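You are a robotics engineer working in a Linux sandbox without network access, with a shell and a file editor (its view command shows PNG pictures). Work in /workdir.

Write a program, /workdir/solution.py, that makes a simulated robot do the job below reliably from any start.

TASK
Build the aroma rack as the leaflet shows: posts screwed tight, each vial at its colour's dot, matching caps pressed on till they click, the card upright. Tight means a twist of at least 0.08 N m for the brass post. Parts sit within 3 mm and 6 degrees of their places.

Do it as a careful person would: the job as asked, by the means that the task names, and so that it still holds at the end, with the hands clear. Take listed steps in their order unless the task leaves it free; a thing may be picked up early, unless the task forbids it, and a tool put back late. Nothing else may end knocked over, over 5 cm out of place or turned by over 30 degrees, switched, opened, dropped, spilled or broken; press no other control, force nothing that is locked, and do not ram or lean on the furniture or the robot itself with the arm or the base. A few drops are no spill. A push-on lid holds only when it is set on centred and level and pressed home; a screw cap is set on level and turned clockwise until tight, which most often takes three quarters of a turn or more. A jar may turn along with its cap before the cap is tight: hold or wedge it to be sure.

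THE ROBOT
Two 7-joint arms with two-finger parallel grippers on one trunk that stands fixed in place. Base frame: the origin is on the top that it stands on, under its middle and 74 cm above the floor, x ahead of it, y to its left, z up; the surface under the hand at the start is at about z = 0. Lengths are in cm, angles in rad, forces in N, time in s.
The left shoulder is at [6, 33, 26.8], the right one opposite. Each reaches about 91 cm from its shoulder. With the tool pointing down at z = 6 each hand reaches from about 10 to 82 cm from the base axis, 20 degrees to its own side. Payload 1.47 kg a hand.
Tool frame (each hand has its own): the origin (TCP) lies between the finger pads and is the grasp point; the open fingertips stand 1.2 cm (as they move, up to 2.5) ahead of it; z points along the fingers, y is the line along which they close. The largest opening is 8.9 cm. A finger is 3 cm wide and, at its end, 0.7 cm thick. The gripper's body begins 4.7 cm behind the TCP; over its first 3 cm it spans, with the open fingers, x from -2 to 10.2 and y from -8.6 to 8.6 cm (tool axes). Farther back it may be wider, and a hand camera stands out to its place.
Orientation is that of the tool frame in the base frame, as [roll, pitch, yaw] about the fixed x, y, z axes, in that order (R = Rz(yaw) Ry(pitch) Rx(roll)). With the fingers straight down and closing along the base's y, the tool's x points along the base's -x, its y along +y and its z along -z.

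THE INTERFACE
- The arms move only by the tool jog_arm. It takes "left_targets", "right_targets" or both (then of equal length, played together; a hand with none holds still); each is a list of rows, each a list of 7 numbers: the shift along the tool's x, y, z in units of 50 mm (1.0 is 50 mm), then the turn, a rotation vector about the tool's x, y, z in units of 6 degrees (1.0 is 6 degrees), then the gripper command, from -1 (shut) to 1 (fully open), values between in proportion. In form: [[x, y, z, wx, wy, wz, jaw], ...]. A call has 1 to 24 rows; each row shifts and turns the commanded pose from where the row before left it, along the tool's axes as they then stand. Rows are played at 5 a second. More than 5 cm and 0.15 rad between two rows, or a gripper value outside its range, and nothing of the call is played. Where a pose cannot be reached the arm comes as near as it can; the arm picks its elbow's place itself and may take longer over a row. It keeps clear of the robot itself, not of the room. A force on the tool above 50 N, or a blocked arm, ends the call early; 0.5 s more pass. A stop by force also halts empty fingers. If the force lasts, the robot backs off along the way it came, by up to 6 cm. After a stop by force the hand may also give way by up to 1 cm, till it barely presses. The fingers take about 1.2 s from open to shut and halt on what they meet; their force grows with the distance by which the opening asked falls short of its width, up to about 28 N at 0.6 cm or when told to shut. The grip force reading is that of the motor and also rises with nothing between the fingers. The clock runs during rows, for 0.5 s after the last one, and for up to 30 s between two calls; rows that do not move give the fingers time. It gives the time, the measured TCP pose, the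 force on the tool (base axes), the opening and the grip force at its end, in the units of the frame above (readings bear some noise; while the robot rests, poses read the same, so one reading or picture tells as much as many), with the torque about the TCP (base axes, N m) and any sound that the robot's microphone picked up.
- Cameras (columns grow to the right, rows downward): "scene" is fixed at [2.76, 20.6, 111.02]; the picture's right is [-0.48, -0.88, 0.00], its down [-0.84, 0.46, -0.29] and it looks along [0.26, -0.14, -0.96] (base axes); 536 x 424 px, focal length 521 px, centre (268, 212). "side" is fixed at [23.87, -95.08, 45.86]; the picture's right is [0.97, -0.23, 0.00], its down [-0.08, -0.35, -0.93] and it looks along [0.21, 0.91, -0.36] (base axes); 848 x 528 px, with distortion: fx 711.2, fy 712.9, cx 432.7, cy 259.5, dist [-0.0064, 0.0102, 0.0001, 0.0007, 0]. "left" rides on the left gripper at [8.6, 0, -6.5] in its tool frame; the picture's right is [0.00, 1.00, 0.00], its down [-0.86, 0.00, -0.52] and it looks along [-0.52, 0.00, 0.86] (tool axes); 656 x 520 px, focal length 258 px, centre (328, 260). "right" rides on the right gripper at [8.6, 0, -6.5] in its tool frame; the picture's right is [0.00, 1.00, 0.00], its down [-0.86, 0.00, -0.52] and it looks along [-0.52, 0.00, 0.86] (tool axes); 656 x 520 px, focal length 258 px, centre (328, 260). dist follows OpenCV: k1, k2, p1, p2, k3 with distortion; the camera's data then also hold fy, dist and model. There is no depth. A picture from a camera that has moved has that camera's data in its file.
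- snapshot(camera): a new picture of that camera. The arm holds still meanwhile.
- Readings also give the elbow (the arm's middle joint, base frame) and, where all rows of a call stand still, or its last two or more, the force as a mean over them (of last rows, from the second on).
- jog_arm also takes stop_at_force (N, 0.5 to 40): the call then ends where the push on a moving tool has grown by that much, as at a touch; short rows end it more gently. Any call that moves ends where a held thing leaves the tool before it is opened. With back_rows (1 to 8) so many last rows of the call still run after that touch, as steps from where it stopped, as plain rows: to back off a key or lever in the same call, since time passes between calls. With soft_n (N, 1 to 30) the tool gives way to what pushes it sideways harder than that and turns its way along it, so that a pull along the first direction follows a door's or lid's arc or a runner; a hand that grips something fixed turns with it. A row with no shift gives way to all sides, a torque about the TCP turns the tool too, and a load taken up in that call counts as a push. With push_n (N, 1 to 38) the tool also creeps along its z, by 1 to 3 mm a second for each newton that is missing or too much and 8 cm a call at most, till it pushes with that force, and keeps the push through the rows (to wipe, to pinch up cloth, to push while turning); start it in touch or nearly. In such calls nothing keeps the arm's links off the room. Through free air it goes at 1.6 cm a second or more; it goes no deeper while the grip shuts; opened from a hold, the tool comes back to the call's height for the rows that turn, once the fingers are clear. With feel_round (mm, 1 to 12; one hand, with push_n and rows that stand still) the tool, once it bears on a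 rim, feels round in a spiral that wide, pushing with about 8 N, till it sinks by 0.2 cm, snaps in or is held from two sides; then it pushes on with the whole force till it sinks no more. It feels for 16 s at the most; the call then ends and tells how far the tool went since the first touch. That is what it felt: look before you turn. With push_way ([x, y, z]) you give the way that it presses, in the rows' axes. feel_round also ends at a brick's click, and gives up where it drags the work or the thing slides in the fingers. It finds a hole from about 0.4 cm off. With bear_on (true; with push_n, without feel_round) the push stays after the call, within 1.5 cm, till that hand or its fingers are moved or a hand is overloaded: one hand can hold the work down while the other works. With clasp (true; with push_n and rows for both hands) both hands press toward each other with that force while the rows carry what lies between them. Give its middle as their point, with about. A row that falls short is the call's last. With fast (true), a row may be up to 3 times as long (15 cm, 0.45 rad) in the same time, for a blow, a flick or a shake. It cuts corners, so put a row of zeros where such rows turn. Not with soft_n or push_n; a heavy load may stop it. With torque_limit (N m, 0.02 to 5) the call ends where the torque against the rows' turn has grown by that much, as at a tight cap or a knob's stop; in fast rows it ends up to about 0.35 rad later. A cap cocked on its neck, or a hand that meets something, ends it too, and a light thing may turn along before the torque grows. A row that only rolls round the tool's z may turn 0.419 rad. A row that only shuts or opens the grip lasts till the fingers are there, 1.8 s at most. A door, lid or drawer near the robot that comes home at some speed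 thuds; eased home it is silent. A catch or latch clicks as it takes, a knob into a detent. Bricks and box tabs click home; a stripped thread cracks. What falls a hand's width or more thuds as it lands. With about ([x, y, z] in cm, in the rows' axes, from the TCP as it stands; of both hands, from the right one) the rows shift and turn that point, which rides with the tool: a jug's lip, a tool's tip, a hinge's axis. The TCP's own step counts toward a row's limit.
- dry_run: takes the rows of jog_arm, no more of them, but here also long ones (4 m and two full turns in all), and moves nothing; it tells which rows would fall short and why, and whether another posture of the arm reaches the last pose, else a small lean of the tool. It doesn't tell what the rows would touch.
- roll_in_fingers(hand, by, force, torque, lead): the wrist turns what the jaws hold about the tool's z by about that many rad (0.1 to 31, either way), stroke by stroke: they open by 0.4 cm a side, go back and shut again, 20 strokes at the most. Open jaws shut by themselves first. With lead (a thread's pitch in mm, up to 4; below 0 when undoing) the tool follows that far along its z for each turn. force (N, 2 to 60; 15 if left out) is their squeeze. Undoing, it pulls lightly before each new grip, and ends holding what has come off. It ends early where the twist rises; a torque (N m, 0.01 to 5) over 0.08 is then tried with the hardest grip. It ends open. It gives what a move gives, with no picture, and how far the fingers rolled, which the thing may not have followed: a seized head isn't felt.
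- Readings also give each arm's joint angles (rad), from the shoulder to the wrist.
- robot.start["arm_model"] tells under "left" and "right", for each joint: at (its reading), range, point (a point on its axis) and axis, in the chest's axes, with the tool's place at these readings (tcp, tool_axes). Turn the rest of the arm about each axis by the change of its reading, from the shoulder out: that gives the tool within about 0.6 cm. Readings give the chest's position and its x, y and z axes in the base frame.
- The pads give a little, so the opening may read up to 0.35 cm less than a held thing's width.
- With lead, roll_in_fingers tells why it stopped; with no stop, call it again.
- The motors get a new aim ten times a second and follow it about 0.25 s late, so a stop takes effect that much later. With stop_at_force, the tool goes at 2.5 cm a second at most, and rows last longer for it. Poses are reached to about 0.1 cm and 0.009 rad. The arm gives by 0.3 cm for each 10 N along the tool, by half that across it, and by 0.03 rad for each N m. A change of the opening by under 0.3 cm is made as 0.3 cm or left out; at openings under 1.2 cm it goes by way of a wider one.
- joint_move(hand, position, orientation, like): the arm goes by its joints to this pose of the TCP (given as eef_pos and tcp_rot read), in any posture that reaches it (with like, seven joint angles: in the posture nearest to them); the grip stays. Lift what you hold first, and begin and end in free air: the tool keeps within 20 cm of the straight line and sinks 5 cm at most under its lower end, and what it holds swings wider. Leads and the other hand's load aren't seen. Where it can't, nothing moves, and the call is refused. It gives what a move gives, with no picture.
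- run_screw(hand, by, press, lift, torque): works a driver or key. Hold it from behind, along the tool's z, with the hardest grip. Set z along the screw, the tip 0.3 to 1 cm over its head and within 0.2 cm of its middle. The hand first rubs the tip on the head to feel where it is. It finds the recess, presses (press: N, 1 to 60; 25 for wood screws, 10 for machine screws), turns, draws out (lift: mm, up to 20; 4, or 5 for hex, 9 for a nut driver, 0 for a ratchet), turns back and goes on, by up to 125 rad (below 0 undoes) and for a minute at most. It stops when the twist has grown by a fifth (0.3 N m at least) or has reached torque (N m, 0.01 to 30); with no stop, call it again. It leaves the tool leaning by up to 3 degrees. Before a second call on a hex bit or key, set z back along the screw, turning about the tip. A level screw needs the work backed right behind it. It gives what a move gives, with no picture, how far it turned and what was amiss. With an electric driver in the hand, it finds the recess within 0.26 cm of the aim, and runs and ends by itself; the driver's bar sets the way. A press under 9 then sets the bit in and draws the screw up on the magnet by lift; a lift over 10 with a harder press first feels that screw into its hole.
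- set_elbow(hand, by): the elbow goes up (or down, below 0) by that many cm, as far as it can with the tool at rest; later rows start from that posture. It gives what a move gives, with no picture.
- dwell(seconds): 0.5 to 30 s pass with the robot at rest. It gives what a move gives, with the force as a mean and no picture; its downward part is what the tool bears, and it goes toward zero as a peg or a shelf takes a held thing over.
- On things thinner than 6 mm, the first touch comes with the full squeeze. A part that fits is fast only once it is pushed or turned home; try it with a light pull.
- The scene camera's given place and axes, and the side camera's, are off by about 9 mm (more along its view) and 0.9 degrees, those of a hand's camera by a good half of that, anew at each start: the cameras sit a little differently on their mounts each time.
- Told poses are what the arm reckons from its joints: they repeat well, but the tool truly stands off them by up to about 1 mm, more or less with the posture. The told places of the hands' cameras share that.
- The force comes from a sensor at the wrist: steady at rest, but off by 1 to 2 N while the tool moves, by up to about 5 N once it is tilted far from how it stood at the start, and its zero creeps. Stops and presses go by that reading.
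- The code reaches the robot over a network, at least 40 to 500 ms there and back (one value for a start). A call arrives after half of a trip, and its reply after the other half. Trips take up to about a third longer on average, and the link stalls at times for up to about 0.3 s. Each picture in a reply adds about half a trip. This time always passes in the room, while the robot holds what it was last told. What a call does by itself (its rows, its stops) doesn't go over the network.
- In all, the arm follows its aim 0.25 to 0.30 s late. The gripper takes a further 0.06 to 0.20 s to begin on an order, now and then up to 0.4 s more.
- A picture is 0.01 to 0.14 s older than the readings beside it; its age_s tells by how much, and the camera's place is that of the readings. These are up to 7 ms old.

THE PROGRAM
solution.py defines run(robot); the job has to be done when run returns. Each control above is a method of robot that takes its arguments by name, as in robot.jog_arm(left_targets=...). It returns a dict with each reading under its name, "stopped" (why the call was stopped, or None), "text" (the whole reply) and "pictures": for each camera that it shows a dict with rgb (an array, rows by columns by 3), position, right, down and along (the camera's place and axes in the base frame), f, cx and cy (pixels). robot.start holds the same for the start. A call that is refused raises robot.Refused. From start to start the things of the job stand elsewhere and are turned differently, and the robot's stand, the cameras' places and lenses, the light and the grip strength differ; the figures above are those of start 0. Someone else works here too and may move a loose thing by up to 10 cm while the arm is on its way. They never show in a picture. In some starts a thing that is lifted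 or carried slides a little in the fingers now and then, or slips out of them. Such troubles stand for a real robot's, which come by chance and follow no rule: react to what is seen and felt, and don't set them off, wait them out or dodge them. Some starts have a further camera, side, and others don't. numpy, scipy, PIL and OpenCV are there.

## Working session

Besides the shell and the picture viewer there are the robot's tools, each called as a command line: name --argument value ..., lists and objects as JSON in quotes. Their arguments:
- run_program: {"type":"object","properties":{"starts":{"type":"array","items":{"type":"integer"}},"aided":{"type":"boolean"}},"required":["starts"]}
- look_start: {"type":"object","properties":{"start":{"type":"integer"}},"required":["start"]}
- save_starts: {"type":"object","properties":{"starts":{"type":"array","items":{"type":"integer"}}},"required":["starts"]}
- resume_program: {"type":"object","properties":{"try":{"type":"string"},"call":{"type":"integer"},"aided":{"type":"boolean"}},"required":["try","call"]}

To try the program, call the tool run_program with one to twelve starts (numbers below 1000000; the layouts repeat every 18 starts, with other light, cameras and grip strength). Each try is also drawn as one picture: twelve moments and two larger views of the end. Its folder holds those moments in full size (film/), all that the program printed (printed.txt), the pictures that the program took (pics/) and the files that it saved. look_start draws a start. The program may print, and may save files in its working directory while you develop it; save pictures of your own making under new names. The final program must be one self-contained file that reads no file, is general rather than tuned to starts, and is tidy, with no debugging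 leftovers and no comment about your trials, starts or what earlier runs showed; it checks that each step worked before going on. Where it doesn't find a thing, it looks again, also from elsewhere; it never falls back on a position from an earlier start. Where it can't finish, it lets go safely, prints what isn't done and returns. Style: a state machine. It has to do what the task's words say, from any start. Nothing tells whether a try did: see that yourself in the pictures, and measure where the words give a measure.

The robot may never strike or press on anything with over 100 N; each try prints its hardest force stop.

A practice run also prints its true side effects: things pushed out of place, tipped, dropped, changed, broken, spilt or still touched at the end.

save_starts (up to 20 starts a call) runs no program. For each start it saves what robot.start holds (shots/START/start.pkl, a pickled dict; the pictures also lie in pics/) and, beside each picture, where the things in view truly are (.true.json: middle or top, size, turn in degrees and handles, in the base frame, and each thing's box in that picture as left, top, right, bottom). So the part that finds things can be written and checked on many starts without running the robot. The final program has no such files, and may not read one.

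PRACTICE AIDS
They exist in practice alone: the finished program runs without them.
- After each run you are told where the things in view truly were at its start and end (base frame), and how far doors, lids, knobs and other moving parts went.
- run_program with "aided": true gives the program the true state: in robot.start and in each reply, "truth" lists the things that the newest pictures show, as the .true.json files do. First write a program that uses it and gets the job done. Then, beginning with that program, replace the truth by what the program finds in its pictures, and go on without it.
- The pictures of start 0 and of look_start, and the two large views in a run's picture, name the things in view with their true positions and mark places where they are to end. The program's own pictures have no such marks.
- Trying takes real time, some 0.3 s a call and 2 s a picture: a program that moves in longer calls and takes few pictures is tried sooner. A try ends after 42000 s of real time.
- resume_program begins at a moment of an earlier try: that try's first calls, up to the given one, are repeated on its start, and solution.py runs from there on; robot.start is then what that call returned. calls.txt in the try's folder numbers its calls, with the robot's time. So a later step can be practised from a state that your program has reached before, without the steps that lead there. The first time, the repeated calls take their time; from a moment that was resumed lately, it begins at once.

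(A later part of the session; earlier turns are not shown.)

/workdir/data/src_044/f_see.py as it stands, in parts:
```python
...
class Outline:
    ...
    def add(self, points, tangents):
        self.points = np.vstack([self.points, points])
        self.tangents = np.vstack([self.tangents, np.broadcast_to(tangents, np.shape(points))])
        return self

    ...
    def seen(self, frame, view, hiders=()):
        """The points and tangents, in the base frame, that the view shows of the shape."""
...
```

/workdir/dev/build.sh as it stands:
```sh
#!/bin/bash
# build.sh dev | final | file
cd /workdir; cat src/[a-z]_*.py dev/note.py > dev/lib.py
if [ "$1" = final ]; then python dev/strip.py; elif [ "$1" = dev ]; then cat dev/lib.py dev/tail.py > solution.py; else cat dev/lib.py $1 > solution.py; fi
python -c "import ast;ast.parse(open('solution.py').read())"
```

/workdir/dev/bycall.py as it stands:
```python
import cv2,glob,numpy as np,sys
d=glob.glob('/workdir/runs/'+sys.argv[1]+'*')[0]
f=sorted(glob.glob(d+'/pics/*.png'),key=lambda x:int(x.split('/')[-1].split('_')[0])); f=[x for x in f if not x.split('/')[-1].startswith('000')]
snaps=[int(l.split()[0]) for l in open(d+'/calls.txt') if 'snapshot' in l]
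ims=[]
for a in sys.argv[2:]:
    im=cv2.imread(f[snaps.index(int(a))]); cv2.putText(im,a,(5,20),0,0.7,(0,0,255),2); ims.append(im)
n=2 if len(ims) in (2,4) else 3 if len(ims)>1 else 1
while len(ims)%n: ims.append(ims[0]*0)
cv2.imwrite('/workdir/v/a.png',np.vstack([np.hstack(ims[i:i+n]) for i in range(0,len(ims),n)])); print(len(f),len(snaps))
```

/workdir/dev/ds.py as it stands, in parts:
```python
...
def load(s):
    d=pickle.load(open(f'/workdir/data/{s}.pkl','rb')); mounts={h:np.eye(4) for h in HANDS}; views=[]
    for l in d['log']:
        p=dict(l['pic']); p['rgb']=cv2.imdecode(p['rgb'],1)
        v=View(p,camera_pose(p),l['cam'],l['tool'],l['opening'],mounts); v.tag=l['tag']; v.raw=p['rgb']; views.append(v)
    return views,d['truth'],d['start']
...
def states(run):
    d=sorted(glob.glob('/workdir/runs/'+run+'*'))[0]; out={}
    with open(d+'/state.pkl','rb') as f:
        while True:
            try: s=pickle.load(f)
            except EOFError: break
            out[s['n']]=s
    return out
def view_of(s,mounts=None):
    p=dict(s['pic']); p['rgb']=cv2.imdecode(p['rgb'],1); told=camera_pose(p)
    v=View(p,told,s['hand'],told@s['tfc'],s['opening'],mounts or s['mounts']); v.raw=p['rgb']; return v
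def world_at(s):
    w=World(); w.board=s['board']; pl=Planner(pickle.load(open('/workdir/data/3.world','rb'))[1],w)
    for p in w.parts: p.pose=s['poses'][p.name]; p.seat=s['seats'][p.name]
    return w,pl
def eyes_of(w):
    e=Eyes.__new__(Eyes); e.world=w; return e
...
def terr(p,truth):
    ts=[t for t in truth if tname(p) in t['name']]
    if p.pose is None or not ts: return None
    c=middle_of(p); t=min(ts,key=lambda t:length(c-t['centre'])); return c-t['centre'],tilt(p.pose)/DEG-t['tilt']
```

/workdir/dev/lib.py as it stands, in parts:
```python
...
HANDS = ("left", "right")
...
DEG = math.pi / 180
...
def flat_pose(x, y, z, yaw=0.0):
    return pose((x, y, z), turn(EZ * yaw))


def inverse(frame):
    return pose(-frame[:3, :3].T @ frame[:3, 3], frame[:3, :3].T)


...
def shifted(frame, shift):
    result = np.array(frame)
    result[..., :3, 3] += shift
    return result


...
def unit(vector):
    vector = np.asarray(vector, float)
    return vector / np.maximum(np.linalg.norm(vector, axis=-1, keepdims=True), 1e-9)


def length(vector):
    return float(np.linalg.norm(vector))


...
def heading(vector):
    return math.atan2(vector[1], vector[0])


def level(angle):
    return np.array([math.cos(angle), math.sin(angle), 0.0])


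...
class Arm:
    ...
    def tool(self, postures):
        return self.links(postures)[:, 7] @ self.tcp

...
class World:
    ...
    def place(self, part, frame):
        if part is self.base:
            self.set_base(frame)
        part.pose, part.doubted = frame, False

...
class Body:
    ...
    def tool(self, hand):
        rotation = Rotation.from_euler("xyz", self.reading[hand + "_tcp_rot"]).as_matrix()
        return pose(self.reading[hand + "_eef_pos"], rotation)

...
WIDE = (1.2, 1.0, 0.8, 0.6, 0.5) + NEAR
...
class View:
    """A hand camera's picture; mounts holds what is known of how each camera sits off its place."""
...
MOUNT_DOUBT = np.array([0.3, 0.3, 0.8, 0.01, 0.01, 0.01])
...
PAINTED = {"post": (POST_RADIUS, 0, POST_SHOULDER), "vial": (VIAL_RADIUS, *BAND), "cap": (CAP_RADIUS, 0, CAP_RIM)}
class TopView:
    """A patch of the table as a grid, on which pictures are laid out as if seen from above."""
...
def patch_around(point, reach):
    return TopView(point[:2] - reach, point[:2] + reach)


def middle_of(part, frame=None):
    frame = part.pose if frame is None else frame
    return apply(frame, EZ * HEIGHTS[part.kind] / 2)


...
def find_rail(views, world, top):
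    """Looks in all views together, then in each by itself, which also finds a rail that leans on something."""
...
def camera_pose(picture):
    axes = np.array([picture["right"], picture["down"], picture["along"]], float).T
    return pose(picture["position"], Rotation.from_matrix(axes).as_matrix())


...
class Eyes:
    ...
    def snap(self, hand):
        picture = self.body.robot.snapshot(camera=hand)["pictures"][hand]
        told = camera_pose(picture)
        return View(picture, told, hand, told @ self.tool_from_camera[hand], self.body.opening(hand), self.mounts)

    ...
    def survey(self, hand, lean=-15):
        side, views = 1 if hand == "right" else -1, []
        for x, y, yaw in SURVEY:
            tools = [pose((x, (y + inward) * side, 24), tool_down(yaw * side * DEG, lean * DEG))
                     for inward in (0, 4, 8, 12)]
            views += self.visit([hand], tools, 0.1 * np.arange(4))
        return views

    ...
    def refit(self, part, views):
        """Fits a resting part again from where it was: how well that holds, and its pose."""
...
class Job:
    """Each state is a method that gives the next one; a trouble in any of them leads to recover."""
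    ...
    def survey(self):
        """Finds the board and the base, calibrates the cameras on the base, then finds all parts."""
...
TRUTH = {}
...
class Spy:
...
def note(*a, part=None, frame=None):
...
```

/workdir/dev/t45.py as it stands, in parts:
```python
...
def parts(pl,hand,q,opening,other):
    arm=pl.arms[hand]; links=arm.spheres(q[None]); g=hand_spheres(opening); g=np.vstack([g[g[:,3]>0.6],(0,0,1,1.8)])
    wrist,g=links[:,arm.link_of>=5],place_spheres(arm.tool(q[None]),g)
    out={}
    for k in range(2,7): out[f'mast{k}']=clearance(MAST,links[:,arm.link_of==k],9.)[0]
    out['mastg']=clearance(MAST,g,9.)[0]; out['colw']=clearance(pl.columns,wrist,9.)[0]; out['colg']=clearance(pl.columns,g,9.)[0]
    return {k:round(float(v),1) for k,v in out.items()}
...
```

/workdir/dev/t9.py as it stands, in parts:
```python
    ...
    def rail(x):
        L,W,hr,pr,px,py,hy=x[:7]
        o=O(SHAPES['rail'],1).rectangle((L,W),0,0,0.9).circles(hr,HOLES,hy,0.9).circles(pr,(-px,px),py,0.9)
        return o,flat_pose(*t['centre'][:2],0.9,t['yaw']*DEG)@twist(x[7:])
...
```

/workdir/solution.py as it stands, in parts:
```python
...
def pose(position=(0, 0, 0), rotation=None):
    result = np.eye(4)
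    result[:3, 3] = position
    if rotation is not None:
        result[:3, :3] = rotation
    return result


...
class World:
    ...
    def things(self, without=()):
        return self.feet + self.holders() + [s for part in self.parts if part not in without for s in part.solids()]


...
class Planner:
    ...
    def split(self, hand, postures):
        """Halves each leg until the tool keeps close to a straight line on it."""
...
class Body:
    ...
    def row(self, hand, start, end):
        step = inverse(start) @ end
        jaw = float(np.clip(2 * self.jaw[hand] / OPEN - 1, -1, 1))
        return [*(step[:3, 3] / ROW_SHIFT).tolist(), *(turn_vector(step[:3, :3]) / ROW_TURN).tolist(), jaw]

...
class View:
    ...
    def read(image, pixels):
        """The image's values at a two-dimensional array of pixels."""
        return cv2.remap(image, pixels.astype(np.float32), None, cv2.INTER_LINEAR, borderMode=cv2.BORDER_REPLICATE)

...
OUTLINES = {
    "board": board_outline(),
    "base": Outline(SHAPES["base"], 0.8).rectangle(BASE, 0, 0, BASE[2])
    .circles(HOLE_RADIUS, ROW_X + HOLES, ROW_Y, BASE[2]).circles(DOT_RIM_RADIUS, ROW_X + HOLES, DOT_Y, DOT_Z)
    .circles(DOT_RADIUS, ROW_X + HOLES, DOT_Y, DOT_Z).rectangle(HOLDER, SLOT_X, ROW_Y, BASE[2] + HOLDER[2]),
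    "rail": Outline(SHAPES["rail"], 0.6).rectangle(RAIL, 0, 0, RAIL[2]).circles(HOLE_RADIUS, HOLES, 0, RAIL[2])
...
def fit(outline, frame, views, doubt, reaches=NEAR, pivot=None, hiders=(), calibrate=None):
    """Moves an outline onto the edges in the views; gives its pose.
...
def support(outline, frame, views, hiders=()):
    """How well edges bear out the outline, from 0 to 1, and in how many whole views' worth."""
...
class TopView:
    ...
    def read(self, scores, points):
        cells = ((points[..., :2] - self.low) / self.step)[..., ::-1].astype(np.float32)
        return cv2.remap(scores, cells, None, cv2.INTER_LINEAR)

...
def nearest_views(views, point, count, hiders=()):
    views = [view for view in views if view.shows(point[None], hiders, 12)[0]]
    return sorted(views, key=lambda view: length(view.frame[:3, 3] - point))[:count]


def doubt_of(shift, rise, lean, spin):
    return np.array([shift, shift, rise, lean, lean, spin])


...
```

View /workdir/v/a.png

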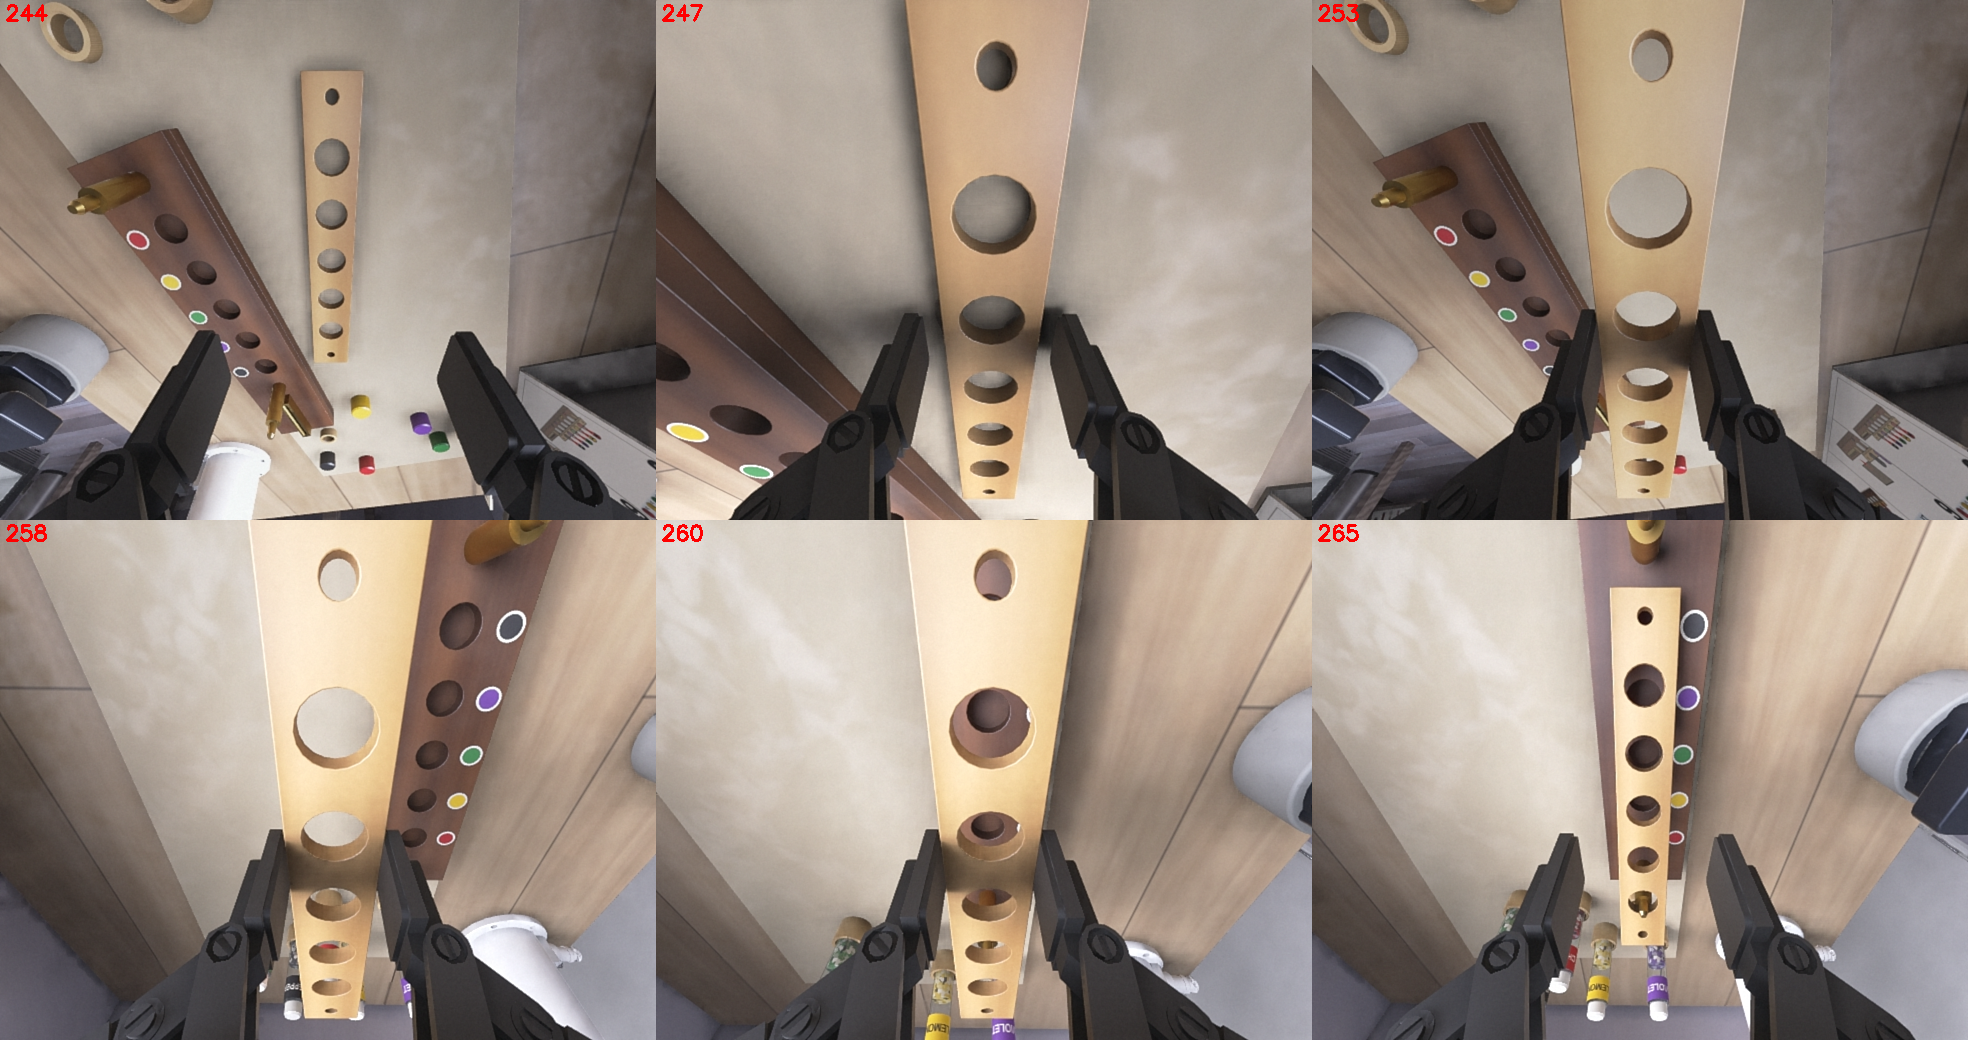

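```bash
cd /workdir/dev; cat > p13.py <<'E'

def run(robot):
    job = Job(Spy(robot)); TRUTH['eyes'] = job.eyes
    job.survey(); job.eyes.snap('left')
    for part in job.world.parts:
        if part.pose is not None: note('FOUND', part.name, part=part, frame=part.pose)
E
./build.sh dev/p13.py; cat ds.py; sed -n '/^class Outline/,/^def fit/p' ../src/f_see.py; sed -n '/^def support/,$p' ../src/f_see.py
```

```text
import sys,pickle,time; sys.path.insert(0,'/workdir/dev')
from lib import *
from viz import tile
np.set_printoptions(precision=2,suppress=True,linewidth=220)
ALL=list(range(18))+[108,115]
def load(s):
    d=pickle.load(open(f'/workdir/data/{s}.pkl','rb')); mounts={h:np.eye(4) for h in HANDS}; views=[]
    for l in d['log']:
        p=dict(l['pic']); p['rgb']=cv2.imdecode(p['rgb'],1)
        v=View(p,camera_pose(p),l['cam'],l['tool'],l['opening'],mounts); v.tag=l['tag']; v.raw=p['rgb']; views.append(v)
    return views,d['truth'],d['start']
def get(truth,name): return [t for t in truth if name in t['name']]
def draw(v,items,scale=2,crop=None,hiders=()):
    im=cv2.resize(np.ascontiguousarray(v.raw[:,:,::-1]),None,fx=scale,fy=scale,interpolation=cv2.INTER_CUBIC)
    allp=[]
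    for o,f in items:
        P,T=o.seen(f,v,hiders)
        for u in v.project(P):
            allp.append(u); cv2.circle(im,tuple(np.round(((u+0.5)*scale-0.5)*16).astype(int)),14,(0,255,0),-1,cv2.LINE_AA,4)
    if crop is not None:
        c=(v.project(np.array(crop[0],float))+0.5)*scale
        im=cv2.getRectSubPix(im,(crop[1],crop[1] if len(crop)<3 else crop[2]),tuple(map(float,np.round(c))))
    return im
def vortho(v,frame,xr,yr,res=0.02,grid=1):
    import viz
    return viz.ortho(v.raw,frame[:3,3],frame[:3,0],frame[:3,1],xr,yr,res,grid,pr=v.project)
def loadcal(s):
    views,truth,start=load(s); m,F=pickle.load(open(f'/workdir/data/{s}.cal','rb')); views[0].mounts.update(m)
    w=World(); b=get(truth,'board')[0]; w.board=flat_pose(*b['centre'][:2],0,(b['yaw']+90)*DEG); w.base.pose=F
    return views,truth,w,start
import glob
def states(run):
    d=sorted(glob.glob('/workdir/runs/'+run+'*'))[0]; out={}
    with open(d+'/state.pkl','rb') as f:
        while True:
            try: s=pickle.load(f)
            except EOFError: break
            out[s['n']]=s
    return out
def view_of(s,mounts=None):
    p=dict(s['pic']); p['rgb']=cv2.imdecode(p['rgb'],1); told=camera_pose(p)
    v=View(p,told,s['hand'],told@s['tfc'],s['opening'],mounts or s['mounts']); v.raw=p['rgb']; return v
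def world_at(s):
    w=World(); w.board=s['board']; pl=Planner(pickle.load(open('/workdir/data/3.world','rb'))[1],w)
    for p in w.parts: p.pose=s['poses'][p.name]; p.seat=s['seats'][p.name]
    return w,pl
def eyes_of(w):
    e=Eyes.__new__(Eyes); e.world=w; return e
def tname(p): return {'vial': NAMES.get(p.colour), 'cap': p.colour}.get(p.kind, p.kind)
def terr(p,truth):
    ts=[t for t in truth if tname(p) in t['name']]
    if p.pose is None or not ts: return None
    c=middle_of(p); t=min(ts,key=lambda t:length(c-t['centre'])); return c-t['centre'],tilt(p.pose)/DEG-t['tilt']
class Outline:
    """The edges of a shape, as points with tangents; those of round sides depend on the eye."""

    def __init__(self, solids, spacing):
        self.solids, self.spacing = solids, spacing
        self.points, self.tangents, self.sides = np.zeros((0, 3)), np.zeros((0, 3)), []

    def add(self, points, tangents):
        self.points = np.vstack([self.points, points])
        self.tangents = np.vstack([self.tangents, np.broadcast_to(tangents, np.shape(points))])
        return self

    def spread(self, start, end):
        count = max(1, round(length(end - start) / self.spacing))
        return start + (np.arange(count)[:, None] + 0.5) / count * (end - start)

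    def line(self, start, end):
        start, end = np.array(start, float), np.array(end, float)
        return self.add(self.spread(start, end), unit(end - start))

    def rectangle(self, size, x, y, z):
        corners = np.array([(-1, -1, 0), (1, -1, 0), (1, 1, 0), (-1, 1, 0)]) * (size[0] / 2, size[1] / 2, 0)
        for start, end in zip(corners, np.roll(corners, 1, 0)):
            self.line(start + (x, y, z), end + (x, y, z))
        return self

    def uprights(self, size):
        for x, y in itertools.product((-size[0] / 2, size[0] / 2), (-size[1] / 2, size[1] / 2)):
            self.line((x, y, 0), (x, y, size[2]))
        return self.rectangle(size, 0, 0, 0)

    def circles(self, radius, xs, y, z):
        count = max(10, round(2 * math.pi * radius / min(self.spacing, 0.45)))
        outward = np.array([level(angle) for angle in np.arange(count) * 2 * math.pi / count])
        for x in xs:
            self.add(radius * outward + (x, y, z), np.cross(EZ, outward))
        return self

    def drum(self, radius, low, high, ends=(0, 1)):
        self.sides.append((radius, self.spread(low * EZ, high * EZ)))
        for end in ends:
            self.circles(radius, [0], 0, (low, high)[end])
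        return self

    def joined(self, other, shift):
        """This outline together with another, which is shifted."""
        both = Outline(self.solids + [solid.moved(pose(shift)) for solid in other.solids], self.spacing)
        return both.add(self.points, self.tangents).add(other.points + shift, other.tangents)

    def seen(self, frame, view, hiders=()):
        """The points and tangents, in the base frame, that the view shows of the shape."""
        points, tangents = [self.points], [self.tangents]
        eye = apply(inverse(frame), view.frame[:3, 3])
        for radius, axis in self.sides:
            if length(eye[:2]) > 1.5 * radius:
                for side in (-1, 1):
                    points.append(axis + radius * level(heading(eye) + side * math.acos(radius / length(eye[:2]))))
                    tangents.append(np.tile(EZ, (len(axis), 1)))
        points, tangents = apply(frame, np.vstack(points)), np.vstack(tangents) @ frame[:3, :3].T
        shown = view.shows(points, [*hiders, *(solid.moved(frame) for solid in self.solids)])
        return points[shown], tangents[shown]


def board_outline():
    outline = Outline([], 1.0).rectangle(BOARD, 0, 0, BOARD_TOP)
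    for x, y in BOARD_RINGS:
        outline.circles(RING_RADIUS, [x], y, BOARD_TOP + RING_HEIGHT)
    return outline


def dotted_card_outline():
    outline = Outline(SHAPES["card"], 0.3).rectangle(CARD, 0, 0, CARD[2]).uprights(CARD)
    outward = np.array([turn(EY * angle * DEG) @ EX for angle in range(0, 360, 36)])
    for dot, face in itertools.product(CARD_DOTS, (1, -1)):
        outline.add(dot * (face, face, 1) + CARD_DOT_RADIUS * outward, np.cross(EY, outward))
    return outline


OUTLINES = {
    "board": board_outline(),
    "base": Outline(SHAPES["base"], 0.8).rectangle(BASE, 0, 0, BASE[2])
    .circles(HOLE_RADIUS, ROW_X + HOLES, ROW_Y, BASE[2]).circles(DOT_RIM_RADIUS, ROW_X + HOLES, DOT_Y, DOT_Z)
    .circles(DOT_RADIUS, ROW_X + HOLES, DOT_Y, DOT_Z).rectangle(HOLDER, SLOT_X, ROW_Y, BASE[2] + HOLDER[2]),
    "rail": Outline(SHAPES["rail"], 0.6).rectangle(RAIL, 0, 0, RAIL[2]).circles(HOLE_RADIUS, HOLES, 0, RAIL[2])
    .circles(PIN_HOLE_RADIUS, (-PIN_HOLE_X, PIN_HOLE_X), 0, RAIL[2]),
    "card": Outline(SHAPES["card"], 0.3).rectangle(CARD, 0, 0, CARD[2]).uprights(CARD),
    "dotted card": dotted_card_outline(),
    "post": Outline(SHAPES["post"], 0.2).drum(POST_RADIUS, 0, POST_SHOULDER)
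    .drum(PIN_RADIUS, POST_SHOULDER, PIN_TOP, []).circles(0.2, [0], 0, POST_LENGTH),
    "vial": Outline(SHAPES["vial"], 0.2).drum(VIAL_RADIUS, *BAND).drum(STOPPER_RADIUS, *STOPPER),
    "cap": Outline(SHAPES["cap"], 0.2).drum(CAP_RADIUS, 0, CAP_RIM),
    "open cap": Outline(SHAPES["cap"], 0.2).drum(CAP_RADIUS, 0, CAP_RIM).circles(CAP_BORE, [0], 0, 0)}
OUTLINES["rack"] = OUTLINES["base"].joined(OUTLINES["rail"], (ROW_X, ROW_Y, BASE[2] + POST_SHOULDER))


def fit(outline, frame, views, doubt, reaches=NEAR, pivot=None, hiders=(), calibrate=None):
def support(outline, frame, views, hiders=()):
    """How well edges bear out the outline, from 0 to 1, and in how many whole views' worth."""
    found, count = 0.0, 0
    for view in views:
        points, tangents = outline.seen(frame, view, hiders)
        if len(points) >= 4:
            _, offsets, strength = view.edges(points, tangents, 2.0)
            found += (strength * np.exp(-offsets ** 2 / 2)).sum()
            count += len(points)
    return found / max(count, 1), count / len(outline.points)
```

run_program --starts '[454]' --aided true

```text
start 454: the program ran to its end; ended at 144 s after 79 calls; force stops 0; side effects: none; picture: runs/046_start454/film.png
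truly, at the start (base frame, cm): aroma rack base middle [18.9, -3.2, 2.6], turned -89.0 degrees; holed rail middle [35.4, 5.8, 1.4], turned -107.0 degrees; cherry vial middle [31.8, 22.6, 5.8], turned -89.0 degrees; lemon vial middle [28.7, 29.6, 5.8], turned -89.0 degrees; mint vial middle [38.8, 22.8, 5.8], turned -89.0 degrees; violet vial middle [21.7, 29.4, 5.8], turned -89.0 degrees; pepper vial middle [35.7, 29.7, 5.8], turned -89.0 degrees; key card middle [44.8, -30.1, 5.4], turned -89.0 degrees; brass post middle [19.8, 19.3, 1.7], turned -130.0 degrees; brass post middle [23.2, -29.2, 1.7], turned -53.0 degrees; red vial cap middle [28.9, -37.9, 1.8], turned 83.0 degrees; yellow vial cap middle [31.9, -20.6, 1.8], turned -105.0 degrees; green vial cap middle [41.4, -33.5, 1.8], turned -13.0 degrees; purple vial cap middle [39.3, -27.2, 1.8], turned -89.0 degrees; black vial cap middle [22.9, -34.5, 1.8], turned -89.0 degrees; beige work board middle [34.8, -2.3, 1.6], turned -89.0 degrees
truly, at the end (base frame, cm): aroma rack base middle [18.9, -3.2, 2.6], turned -89.0 degrees; holed rail middle [35.4, 5.8, 1.4], turned -107.0 degrees; cherry vial middle [31.8, 22.6, 5.8], turned -89.0 degrees; lemon vial middle [28.7, 29.6, 5.8], turned -89.0 degrees; mint vial middle [38.8, 22.8, 5.8], turned -89.0 degrees; violet vial middle [21.7, 29.4, 5.8], turned -89.0 degrees; pepper vial middle [35.7, 29.7, 5.8], turned -89.0 degrees; key card middle [44.8, -30.1, 5.4], turned -89.0 degrees; brass post middle [19.8, 19.3, 1.7], turned -130.0 degrees; brass post middle [23.2, -29.2, 1.7], turned -53.0 degrees; red vial cap middle [28.9, -37.9, 1.8], turned 83.0 degrees; yellow vial cap middle [31.9, -20.6, 1.8], turned -105.0 degrees; green vial cap middle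 [41.4, -33.5, 1.8], turned -13.0 degrees; purple vial cap middle [39.3, -27.2, 1.8], turned -89.0 degrees; black vial cap middle [22.9, -34.5, 1.8], turned -89.0 degrees; beige work board middle [34.8, -2.3, 1.6], turned -89.0 degrees
```

```bash
cd /workdir; cp data/final_045.py solution.py; grep -a "FOUND rail\|FOUND base\|calibrated" runs/046_start454/log.txt | cut -c1-200; cd dev; cat > t60.py <<'E'
from ds import *
import re,glob
runs=['046_start454']+[d.split('/')[-1] for d in sorted(glob.glob('/workdir/runs/044_*')+glob.glob('/workdir/runs/042_*'))]
for run in runs:
    S=states(run); log=open(f'/workdir/runs/{run}/log.txt').read()
    p=int(re.search(r'p(\d+)\] calibrated',log).group(1)); s=S[p+1]; w,pl=world_at(s)
    ncl=int(re.search(r'calibrated \S+ (\d+)',log).group(1))
    V=[view_of(S[k],s['mounts']) for k in range(1,p+1)]; sur=V[:-ncl]; close=V[-ncl:]
    out=[]
    for part,views in ((w.rail,None),(w.base,close)):
        H=w.things([part]); o=OUTLINES[part.kind]; row=[]
        for k in (-1,0,1):
            f=part.pose@pose((4.4*k,0,0)); near=views or nearest_views(sur,f[:3,3],5)
            f=fit(o,f,near,doubt_of(0.3,0.05,0.01,0.03),hiders=H); sc,am=support(o,f,near,H); row.append(f'{sc:.2f}/{am:.1f}')
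        out.append(part.kind+' '+' '.join(row))
    t=[t for k in range(1,p+2) for t in S[k]['truth'] or []]
    print(run,' | '.join(out),terr(w.rail,t)[0],flush=True)
E
python t60.py
```

```text
[78 127s p24] calibrated 0.75 12 [-0.19 -0.47  0.36  0.15 -0.26 -0.23] [ 0.08 -0.47 -0.6  -0.21  0.4   0.46] | err [ 0.02  0.01 -0.55] tilt 0 est 0.2
[79 127s p25] FOUND base | err [ 0.02  0.01 -0.55] tilt 0 est 0.2
[79 127s p25] FOUND rail | err [-0.04  0.02 -0.05] tilt 0 est 0.0
046_start454 rail 0.64/4.9 0.88/4.8 0.72/4.4 | base 0.62/11.0 0.76/10.9 0.63/10.4 [-0.04  0.02 -0.05]
042_start416 rail 0.62/4.5 0.81/4.4 0.64/4.5 | base 0.64/10.6 0.77/10.6 0.66/9.9 [ 0.01 -0.05 -0.05]
042_start418 rail 0.65/4.9 0.89/4.7 0.72/4.4 | base 0.61/10.9 0.75/11.0 0.63/10.4 [ 0.01 -0.02 -0.05]
042_start420 rail 0.64/4.4 0.89/4.1 0.66/4.5 | base 0.64/9.2 0.79/9.2 0.67/8.7 [-0.07 -0.05  0.09]
042_start422 rail 0.71/4.5 0.89/4.6 0.65/4.7 | base 0.65/7.2 0.79/7.1 0.67/6.7 [-0.01 -0.02 -0.05]
042_start424 rail 0.65/4.6 0.91/4.6 0.69/4.5 | base 0.68/10.8 0.84/10.9 0.70/10.3 [-0.01 -0.04 -0.05]
042_start426 rail 0.67/5.0 0.92/4.7 0.67/4.8 | base 0.67/10.5 0.82/10.5 0.69/10.0 [-0.05 -0.04 -0.05]
042_start428 rail 0.70/4.8 0.93/4.9 0.69/4.9 | base 0.70/10.9 0.86/11.0 0.73/10.3 [-0.03  0.01 -0.05]
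042_start430 rail 0.61/4.5 0.87/4.1 0.65/4.6 | base 0.59/9.8 0.72/9.9 0.61/9.3 [ 0.07  0.01 -0.05]
044_start433 rail 0.63/4.8 0.90/4.3 0.68/4.6 | base 0.69/8.0 0.85/8.0 0.72/7.6 [ 0.08 -0.03 -0.05]
044_start435 rail 0.68/4.7 0.91/4.9 0.68/4.8 | base 0.68/10.8 0.82/11.0 0.68/10.5 [ 0.01 -0.01 -0.05]
044_start437 rail 0.71/4.3 0.91/4.6 0.68/4.8 | base 0.68/10.5 0.82/10.6 0.69/10.1 [-0.03 -0.06 -0.05]
044_start439 rail 0.65/4.3 0.89/4.5 0.65/4.3 | base 0.64/8.3 0.81/8.2 0.67/7.7 [ 0.08  0.02 -0.05]
044_start441 rail 0.64/4.2 0.91/4.4 0.73/4.3 | base 0.70/10.8 0.86/10.8 0.72/10.2 [ 0.   -0.03 -0.01]
044_start443 rail 0.71/4.0 0.85/4.4 0.61/4.7 | base 0.67/10.2 0.80/10.5 0.67/10.1 [-0.03 -0.07  0.03]
044_start445 rail 0.69/4.4 0.91/4.7 0.66/4.9 | base 0.67/8.2 0.84/8.1 0.70/7.6 [ 0.01 -0.01 -0.05]
044_start447 rail 0.65/4.2 0.91/3.6 0.74/3.2 | base 0.67/10.9 0.83/10.9 0.70/10.2 [ 0.08 -0.03 -0.05]
```

```bash
cd /workdir/dev; cat > t61.py <<'E'
from ds import *
import json,re
d='/workdir/runs/045_start454'; S=states('046_start454'); s=S[25]; tfc={x['hand']:x['tfc'] for x in S.values()}
f=sorted(glob.glob(d+'/pics/*.png'),key=lambda x:int(x.split('/')[-1].split('_')[0])); f=[x for x in f if not x.split('/')[-1].startswith('000')]
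snaps=[int(l.split()[0]) for l in open(d+'/calls.txt') if 'snapshot' in l]
def view(i,mounts,opening=8.9):
    p=json.load(open(f[i][:-4]+'.json')); p['rgb']=cv2.imread(f[i])[:,:,::-1].copy(); h=f[i][:-4].split('_')[-1]; told=camera_pose(p)
    v=View(p,told,h,told@tfc[h],opening,mounts); v.raw=p['rgb']; return v
if __name__=='__main__':
    print(json.load(open(f[0][:-4]+'.json')).keys(), snaps[:30])
    w,pl=world_at(s); true=w.rail.pose; mounts={h:np.eye(4) for h in HANDS}
    V=[view(i,mounts) for i in range(24)]
    fr=w.base.pose
    for _ in range(3): fr=fit(OUTLINES['base'],fr,V,doubt_of(1,0.6,0.06,0.05),WIDE,calibrate=MOUNT_DOUBT)
    for p in w.parts[1:]: p.pose=None
    r=find_rail(V[:12],w,TopView()); print('rail off',(inverse(true)@r)[:3,3])
E
python t61.py; for r in ../runs/029_* ../runs/030_* ../runs/042_* ../runs/044_*; do awk '/PLAN rail/{f=1} f&&/verify/{print $5; exit}' $r/log.txt; done | sort | tr '\n' ' '; echo; grep -ah "lowered" ../runs/0{29,30,42,44}_*/log.txt | python -c "
import sys,re,numpy as np
z=[float(re.findall(r'\[\s*\S+\s+\S+\s+(\S+?)\s*\] \[',l)[0]) for l in sys.stdin]; z=np.sort(z); print(len(z),z[:15])"
```

```text
dict_keys(['position', 'right', 'down', 'along', 'f', 'cx', 'cy', 'age_s']) [4, 7, 10, 13, 16, 19, 24, 27, 30, 33, 36, 39, 42, 45, 48, 51, 54, 57, 63, 66, 69, 72, 75, 78, 82, 86, 92, 95, 97, 100]
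rail off [-0.  0.  0.]
0.87 0.88 0.88 0.89 0.89 0.89 0.90 0.90 0.90 0.90 0.90 0.90 0.90 0.90 0.90 0.90 0.91 0.91 0.91 0.91 0.91 0.91 0.91 0.91 0.91 0.91 0.91 0.91 0.92 0.92 0.92 0.92 0.92 0.92 0.92 0.93 
843 [-0.59 -0.3  -0.19 -0.14 -0.12 -0.12 -0.12 -0.11 -0.11 -0.1  -0.1  -0.1
 -0.09 -0.09 -0.09]
```

```bash
cd /workdir/dev; cat > t62.py <<'E'
from t61 import *
w,pl=world_at(s); true=w.rail.pose; o=OUTLINES['rail']
for c in (244,247):
    v=view(snaps.index(c),s['mounts']); print(c,'tcp in start rail frame',(inverse(true)@v.tool)[:3,3],[np.round(support(o,fit(o,true@pose((x,0,0)),[v],doubt_of(0.3,0.05,0.01,0.03)),[v]),2).tolist() for x in (-4.4,0,4.4)])
row=[]
for i,c in enumerate(snaps):
    if c>244: break
    v=view(i,s['mounts']); sc,am=support(o,fit(o,true,[v],doubt_of(0.3,0.05,0.01,0.03)),[v])
    if i>=24: row.append(f"{c}{v.hand[0]}@{np.round(v.tool[:3,3]).astype(int).tolist()} {sc:.2f}/{am:.1f}")
print('; '.join(row))
E
python t62.py; grep -a " lowered.*-0.59\| lowered.*-0.3 *\] \[" ../runs/0{29,30,42,44}_*/log.txt | cut -c1-150 | head
```

```text
244 tcp in start rail frame [ 0.3  -0.33 14.98] [[0.46, 1.0], [0.43, 1.0], [0.43, 0.84]]
247 tcp in start rail frame [ 0.02 -0.31  2.54] [[0.22, 0.89], [0.21, 0.88], [0.21, 0.72]]
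82r@[26, 19, 8] 0.94/0.4; 86r@[18, 21, 11] 0.00/0.0; 92l@[19, 19, 10] 0.91/0.4; 95l@[19, 19, 4] 0.84/0.3; 97l@[19, 19, 4] 0.85/0.3; 100l@[20, 19, 10] 0.90/0.4; 103l@[39, -14, 10] 0.91/0.3; 108l@[39, -14, 10] 0.90/0.3; 114r@[19, -4, 11] 0.84/0.5; 117r@[19, -4, 3] 0.84/0.2; 120r@[19, -4, 3] 0.86/0.2; 123r@[19, -4, 11] 0.84/0.5; 126r@[24, -4, 11] 0.50/0.7; 131r@[24, -4, 11] 0.84/0.6; 134r@[23, -29, 14] 0.00/0.0; 140l@[27, -27, 10] 0.00/0.0; 143l@[23, -29, 9] 0.00/0.0; 146l@[23, -29, 4] 0.00/0.0; 148l@[23, -29, 4] 0.00/0.0; 151l@[23, -29, 9] 0.00/0.0; 155l@[41, -6, 11] 0.45/0.7; 160l@[41, -6, 11] 0.82/0.7; 163l@[38, -1, 8] 0.92/0.9; 166l@[40, -4, 11] 0.93/1.0; 169l@[40, -7, 12] 0.89/1.0; 172l@[41, -7, 4] 0.49/0.7; 174l@[41, -7, 4] 0.48/0.7; 177l@[41, -7, 12] 0.47/1.0; 181l@[42, -5, 13] 0.48/0.3; 186l@[42, -5, 13] 0.38/0.3; 191r@[41, -6, 14] 0.45/0.8; 194r@[41, -6, 5] 0.41/0.4; 196r@[41, -6, 5] 0.43/0.4; 199r@[41, -6, 14] 0.45/0.8; 202r@[24, 14, 13] 0.31/0.9; 204r@[24, 14, 9] 0.27/0.8; 212r@[24, 14, 13] 0.34/0.9; 216r@[37, -14, 11] 0.46/0.4; 219r@[37, -14, 5] 0.44/0.3; 221r@[37, -14, 5] 0.44/0.3; 224r@[37, -14, 11] 0.47/0.4; 227r@[24, -11, 13] 0.44/0.4; 229r@[24, -11, 9] 0.43/0.4; 238r@[24, -11, 13] 0.46/0.3; 244l@[36, 6, 16] 0.43/1.0
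../runs/030_start399/log.txt:[497 1054s p141] lowered (np.float64(0.0), np.float64(0.0)) [ 0.01  0.01 -0.59] [-0.3  0.7 -0.1] left joints allow a turn
../runs/030_start400/log.txt:[459 983s p135] lowered (np.float64(0.0), np.float64(0.0)) [ 0.04  0.09 -0.3 ] [ 0.  -0.9  0.5] right joints allow a turn
```

```bash
cd /workdir/dev; python bycall.py 045_start454 169 172; sed -n 166,175p ../runs/045_start454/calls.txt | tr '\n' ';'; cat > t63.py <<'E'
from t61 import *
w,pl=world_at(s); true=w.rail.pose; o=OUTLINES['rail']
for p in w.parts[1:]: p.pose=None
w.base.pose=flat_pose(23.8,-2.7,0.9,-89*DEG)
for cs in ((166,169),(177,191,199),(244,)):
    V=[view(snaps.index(c),s['mounts']) for c in cs]; r=find_rail(V,w,patch_around(true[:3,3],25)); off=inverse(true)@r
    print(cs,off[:3,3],heading(off[:3,0])/DEG,support(o,r,V))
E
python t63.py
```

```text
571 571
166 323.6 s snapshot;167 327.2 s joint_move;168 328.4 s jog_arm;169 328.7 s snapshot;170 330.9 s jog_arm;171 335.0 s jog_arm;172 335.2 s snapshot;173 337.2 s jog_arm;174 337.5 s snapshot;175 339.2 s jog_arm;(166, 169) [-4.31 -0.    0.  ] -0.1123964071308204 (np.float64(0.6980655435097575), 1.8761467889908257)
(177, 191, 199) [-3.08 -0.36  0.  ] -0.25380346809191145 (np.float64(0.5760725174079776), 2.720183486238532)
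(244,) [-2.98 -0.32  0.  ] -0.31577593092360556 (np.float64(0.9195009832625648), 1.0)
```

View /workdir/v/a.png

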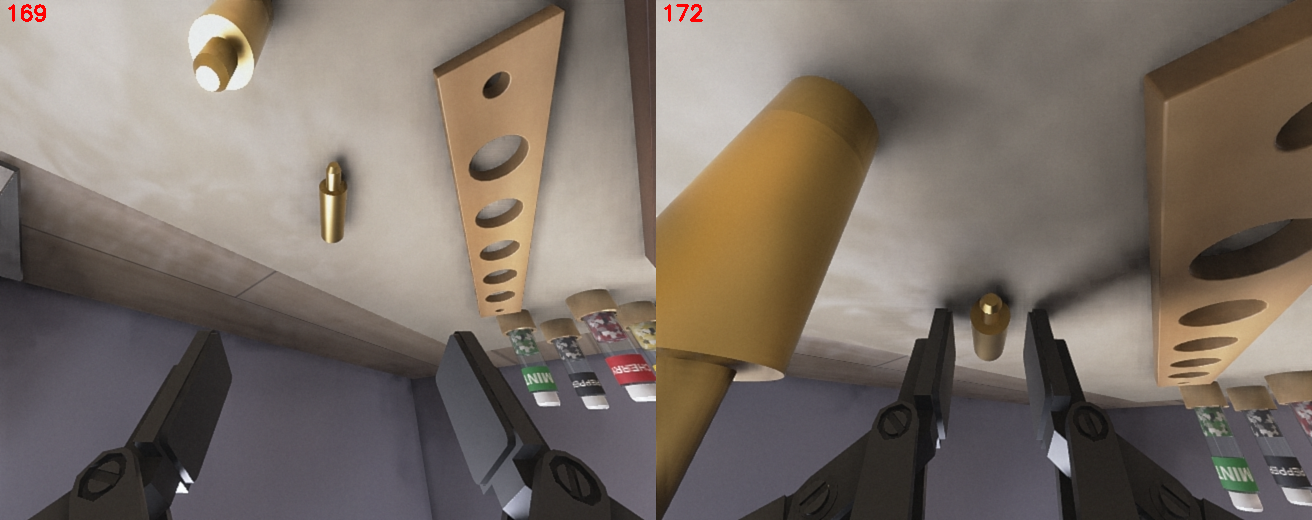

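```bash
cd /workdir/dev; grep -n "^WIDE\|^NEAR\|NEAR *=\|CLOSE" ../src/f_see.py | head -3; cat > t64.py <<'E'
from ds import *
import re,glob,collections
rng=np.random.default_rng(int(sys.argv[1])); KINDS=sys.argv[2].split(','); N=int(sys.argv[3]); right=collections.defaultdict(list); wrong=collections.defaultdict(list); t0=time.time(); calls=0
for d in sorted(glob.glob('/workdir/runs/044_*')+glob.glob('/workdir/runs/042_*'))[int(sys.argv[1])%2::2]:
    run=d.split('/')[-1]; S=states(run); log=open(d+'/log.txt').read(); seen=set()
    for m in re.finditer(r'p(\d+)\] confirm (.*?) (0\.\d\d) ',log):
        p,name,sc=int(m.group(1)),m.group(2),float(m.group(3))
        if (p,name) in seen or p+1 not in S: continue
        seen.add((p,name)); s=S[p]; w,pl=world_at(s); part=[q for q in w.parts if q.name==name][0]
        if part.kind not in KINDS or part.pose is None or sc<0.3: continue
        if part.kind=='base' and rng.random()>0.3: continue
        if s['load']:
            held=[q for q in w.parts if q.name==s['load'][0]][0]; held.pose=view_of(s).tool@s['load'][1]
        e=eyes_of(w); V=[view_of(s)]; start=part.pose; s0,f0=e.refit(part,V); key=part.kind+('*' if s['load'] else '')
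        right[key].append((s0,length(f0[:3,3]-start[:3,3]),run,p))
        for k in range(N):
            way=level(rng.uniform(0,7)) if k%2 else unit(start[:3,0 if part.kind not in PAINTED else 2]*(1,1,0)+1e-6)*rng.choice([-1,1])+rng.normal(0,0.08,3)*(1,1,0)
            w.place(part,shifted(start,way*rng.uniform(1,10))); sc,f=e.refit(part,V); calls+=1
            wrong[key].append((sc,length(middle_of(part,f)-middle_of(part,f0)),k%2))
for k in sorted(right):
    r=np.array([x[:2] for x in right[k]]); x=np.array(wrong[k]); bad=x[x[:,1]>0.3]
    print(k,len(r),'right pct',np.percentile(r[:,0],[0,5,50]),'moved>0.5:',[(a[2][4:],a[3]) for a in right[k] if a[1]>0.5][:4],'| fixed',f'{1-len(bad)/len(x):.2f}','wrong>0.2/0.3/0.4/0.5/0.6 along',[f'{(bad[bad[:,2]==0,0]>t).sum()/len(x)*2:.2f}' for t in (0.2,0.3,0.4,0.5,0.6)],'any way',[f'{(bad[bad[:,2]==1,0]>t).sum()/len(x)*2:.2f}' for t in (0.2,0.3,0.4,0.5,0.6)])
print((time.time()-t0)/calls)
E
python t64.py 0 base,rail,card,post,vial,cap 8 | tr -d "'"
```

```text
12:CLOSE = (0.15, 0.1, 0.06, 0.05, 0.05)
13:NEAR = (0.4, 0.3, 0.2) + CLOSE
14:WIDE = (1.2, 1.0, 0.8, 0.6, 0.5) + NEAR
base 28 right pct [0.66 0.66 0.82] moved>0.5: [] | fixed 0.00 wrong>0.2/0.3/0.4/0.5/0.6 along [0.79, 0.62, 0.30, 0.16, 0.09] any way [0.22, 0.04, 0.00, 0.00, 0.00]
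base* 76 right pct [0.41 0.54 0.76] moved>0.5: [] | fixed 0.00 wrong>0.2/0.3/0.4/0.5/0.6 along [0.79, 0.54, 0.34, 0.16, 0.07] any way [0.28, 0.07, 0.04, 0.02, 0.00]
cap 95 right pct [0.59 0.68 0.84] moved>0.5: [] | fixed 0.00 wrong>0.2/0.3/0.4/0.5/0.6 along [0.05, 0.01, 0.00, 0.00, 0.00] any way [0.04, 0.01, 0.00, 0.00, 0.00]
card 29 right pct [0.3 0.7 0.8] moved>0.5: [(start420, 139), (start420, 140), (start420, 184)] | fixed 0.00 wrong>0.2/0.3/0.4/0.5/0.6 along [0.70, 0.51, 0.33, 0.16, 0.10] any way [0.25, 0.11, 0.04, 0.03, 0.01]
post 142 right pct [0.47 0.7  0.83] moved>0.5: [] | fixed 0.00 wrong>0.2/0.3/0.4/0.5/0.6 along [0.21, 0.12, 0.05, 0.01, 0.00] any way [0.07, 0.03, 0.02, 0.00, 0.00]
rail 17 right pct [0.59 0.62 0.81] moved>0.5: [] | fixed 0.00 wrong>0.2/0.3/0.4/0.5/0.6 along [0.75, 0.62, 0.49, 0.18, 0.10] any way [0.18, 0.10, 0.04, 0.00, 0.00]
vial 80 right pct [0.65 0.66 0.75] moved>0.5: [] | fixed 0.00 wrong>0.2/0.3/0.4/0.5/0.6 along [0.12, 0.06, 0.02, 0.00, 0.00] any way [0.07, 0.02, 0.01, 0.01, 0.01]
0.02413273917020516
```

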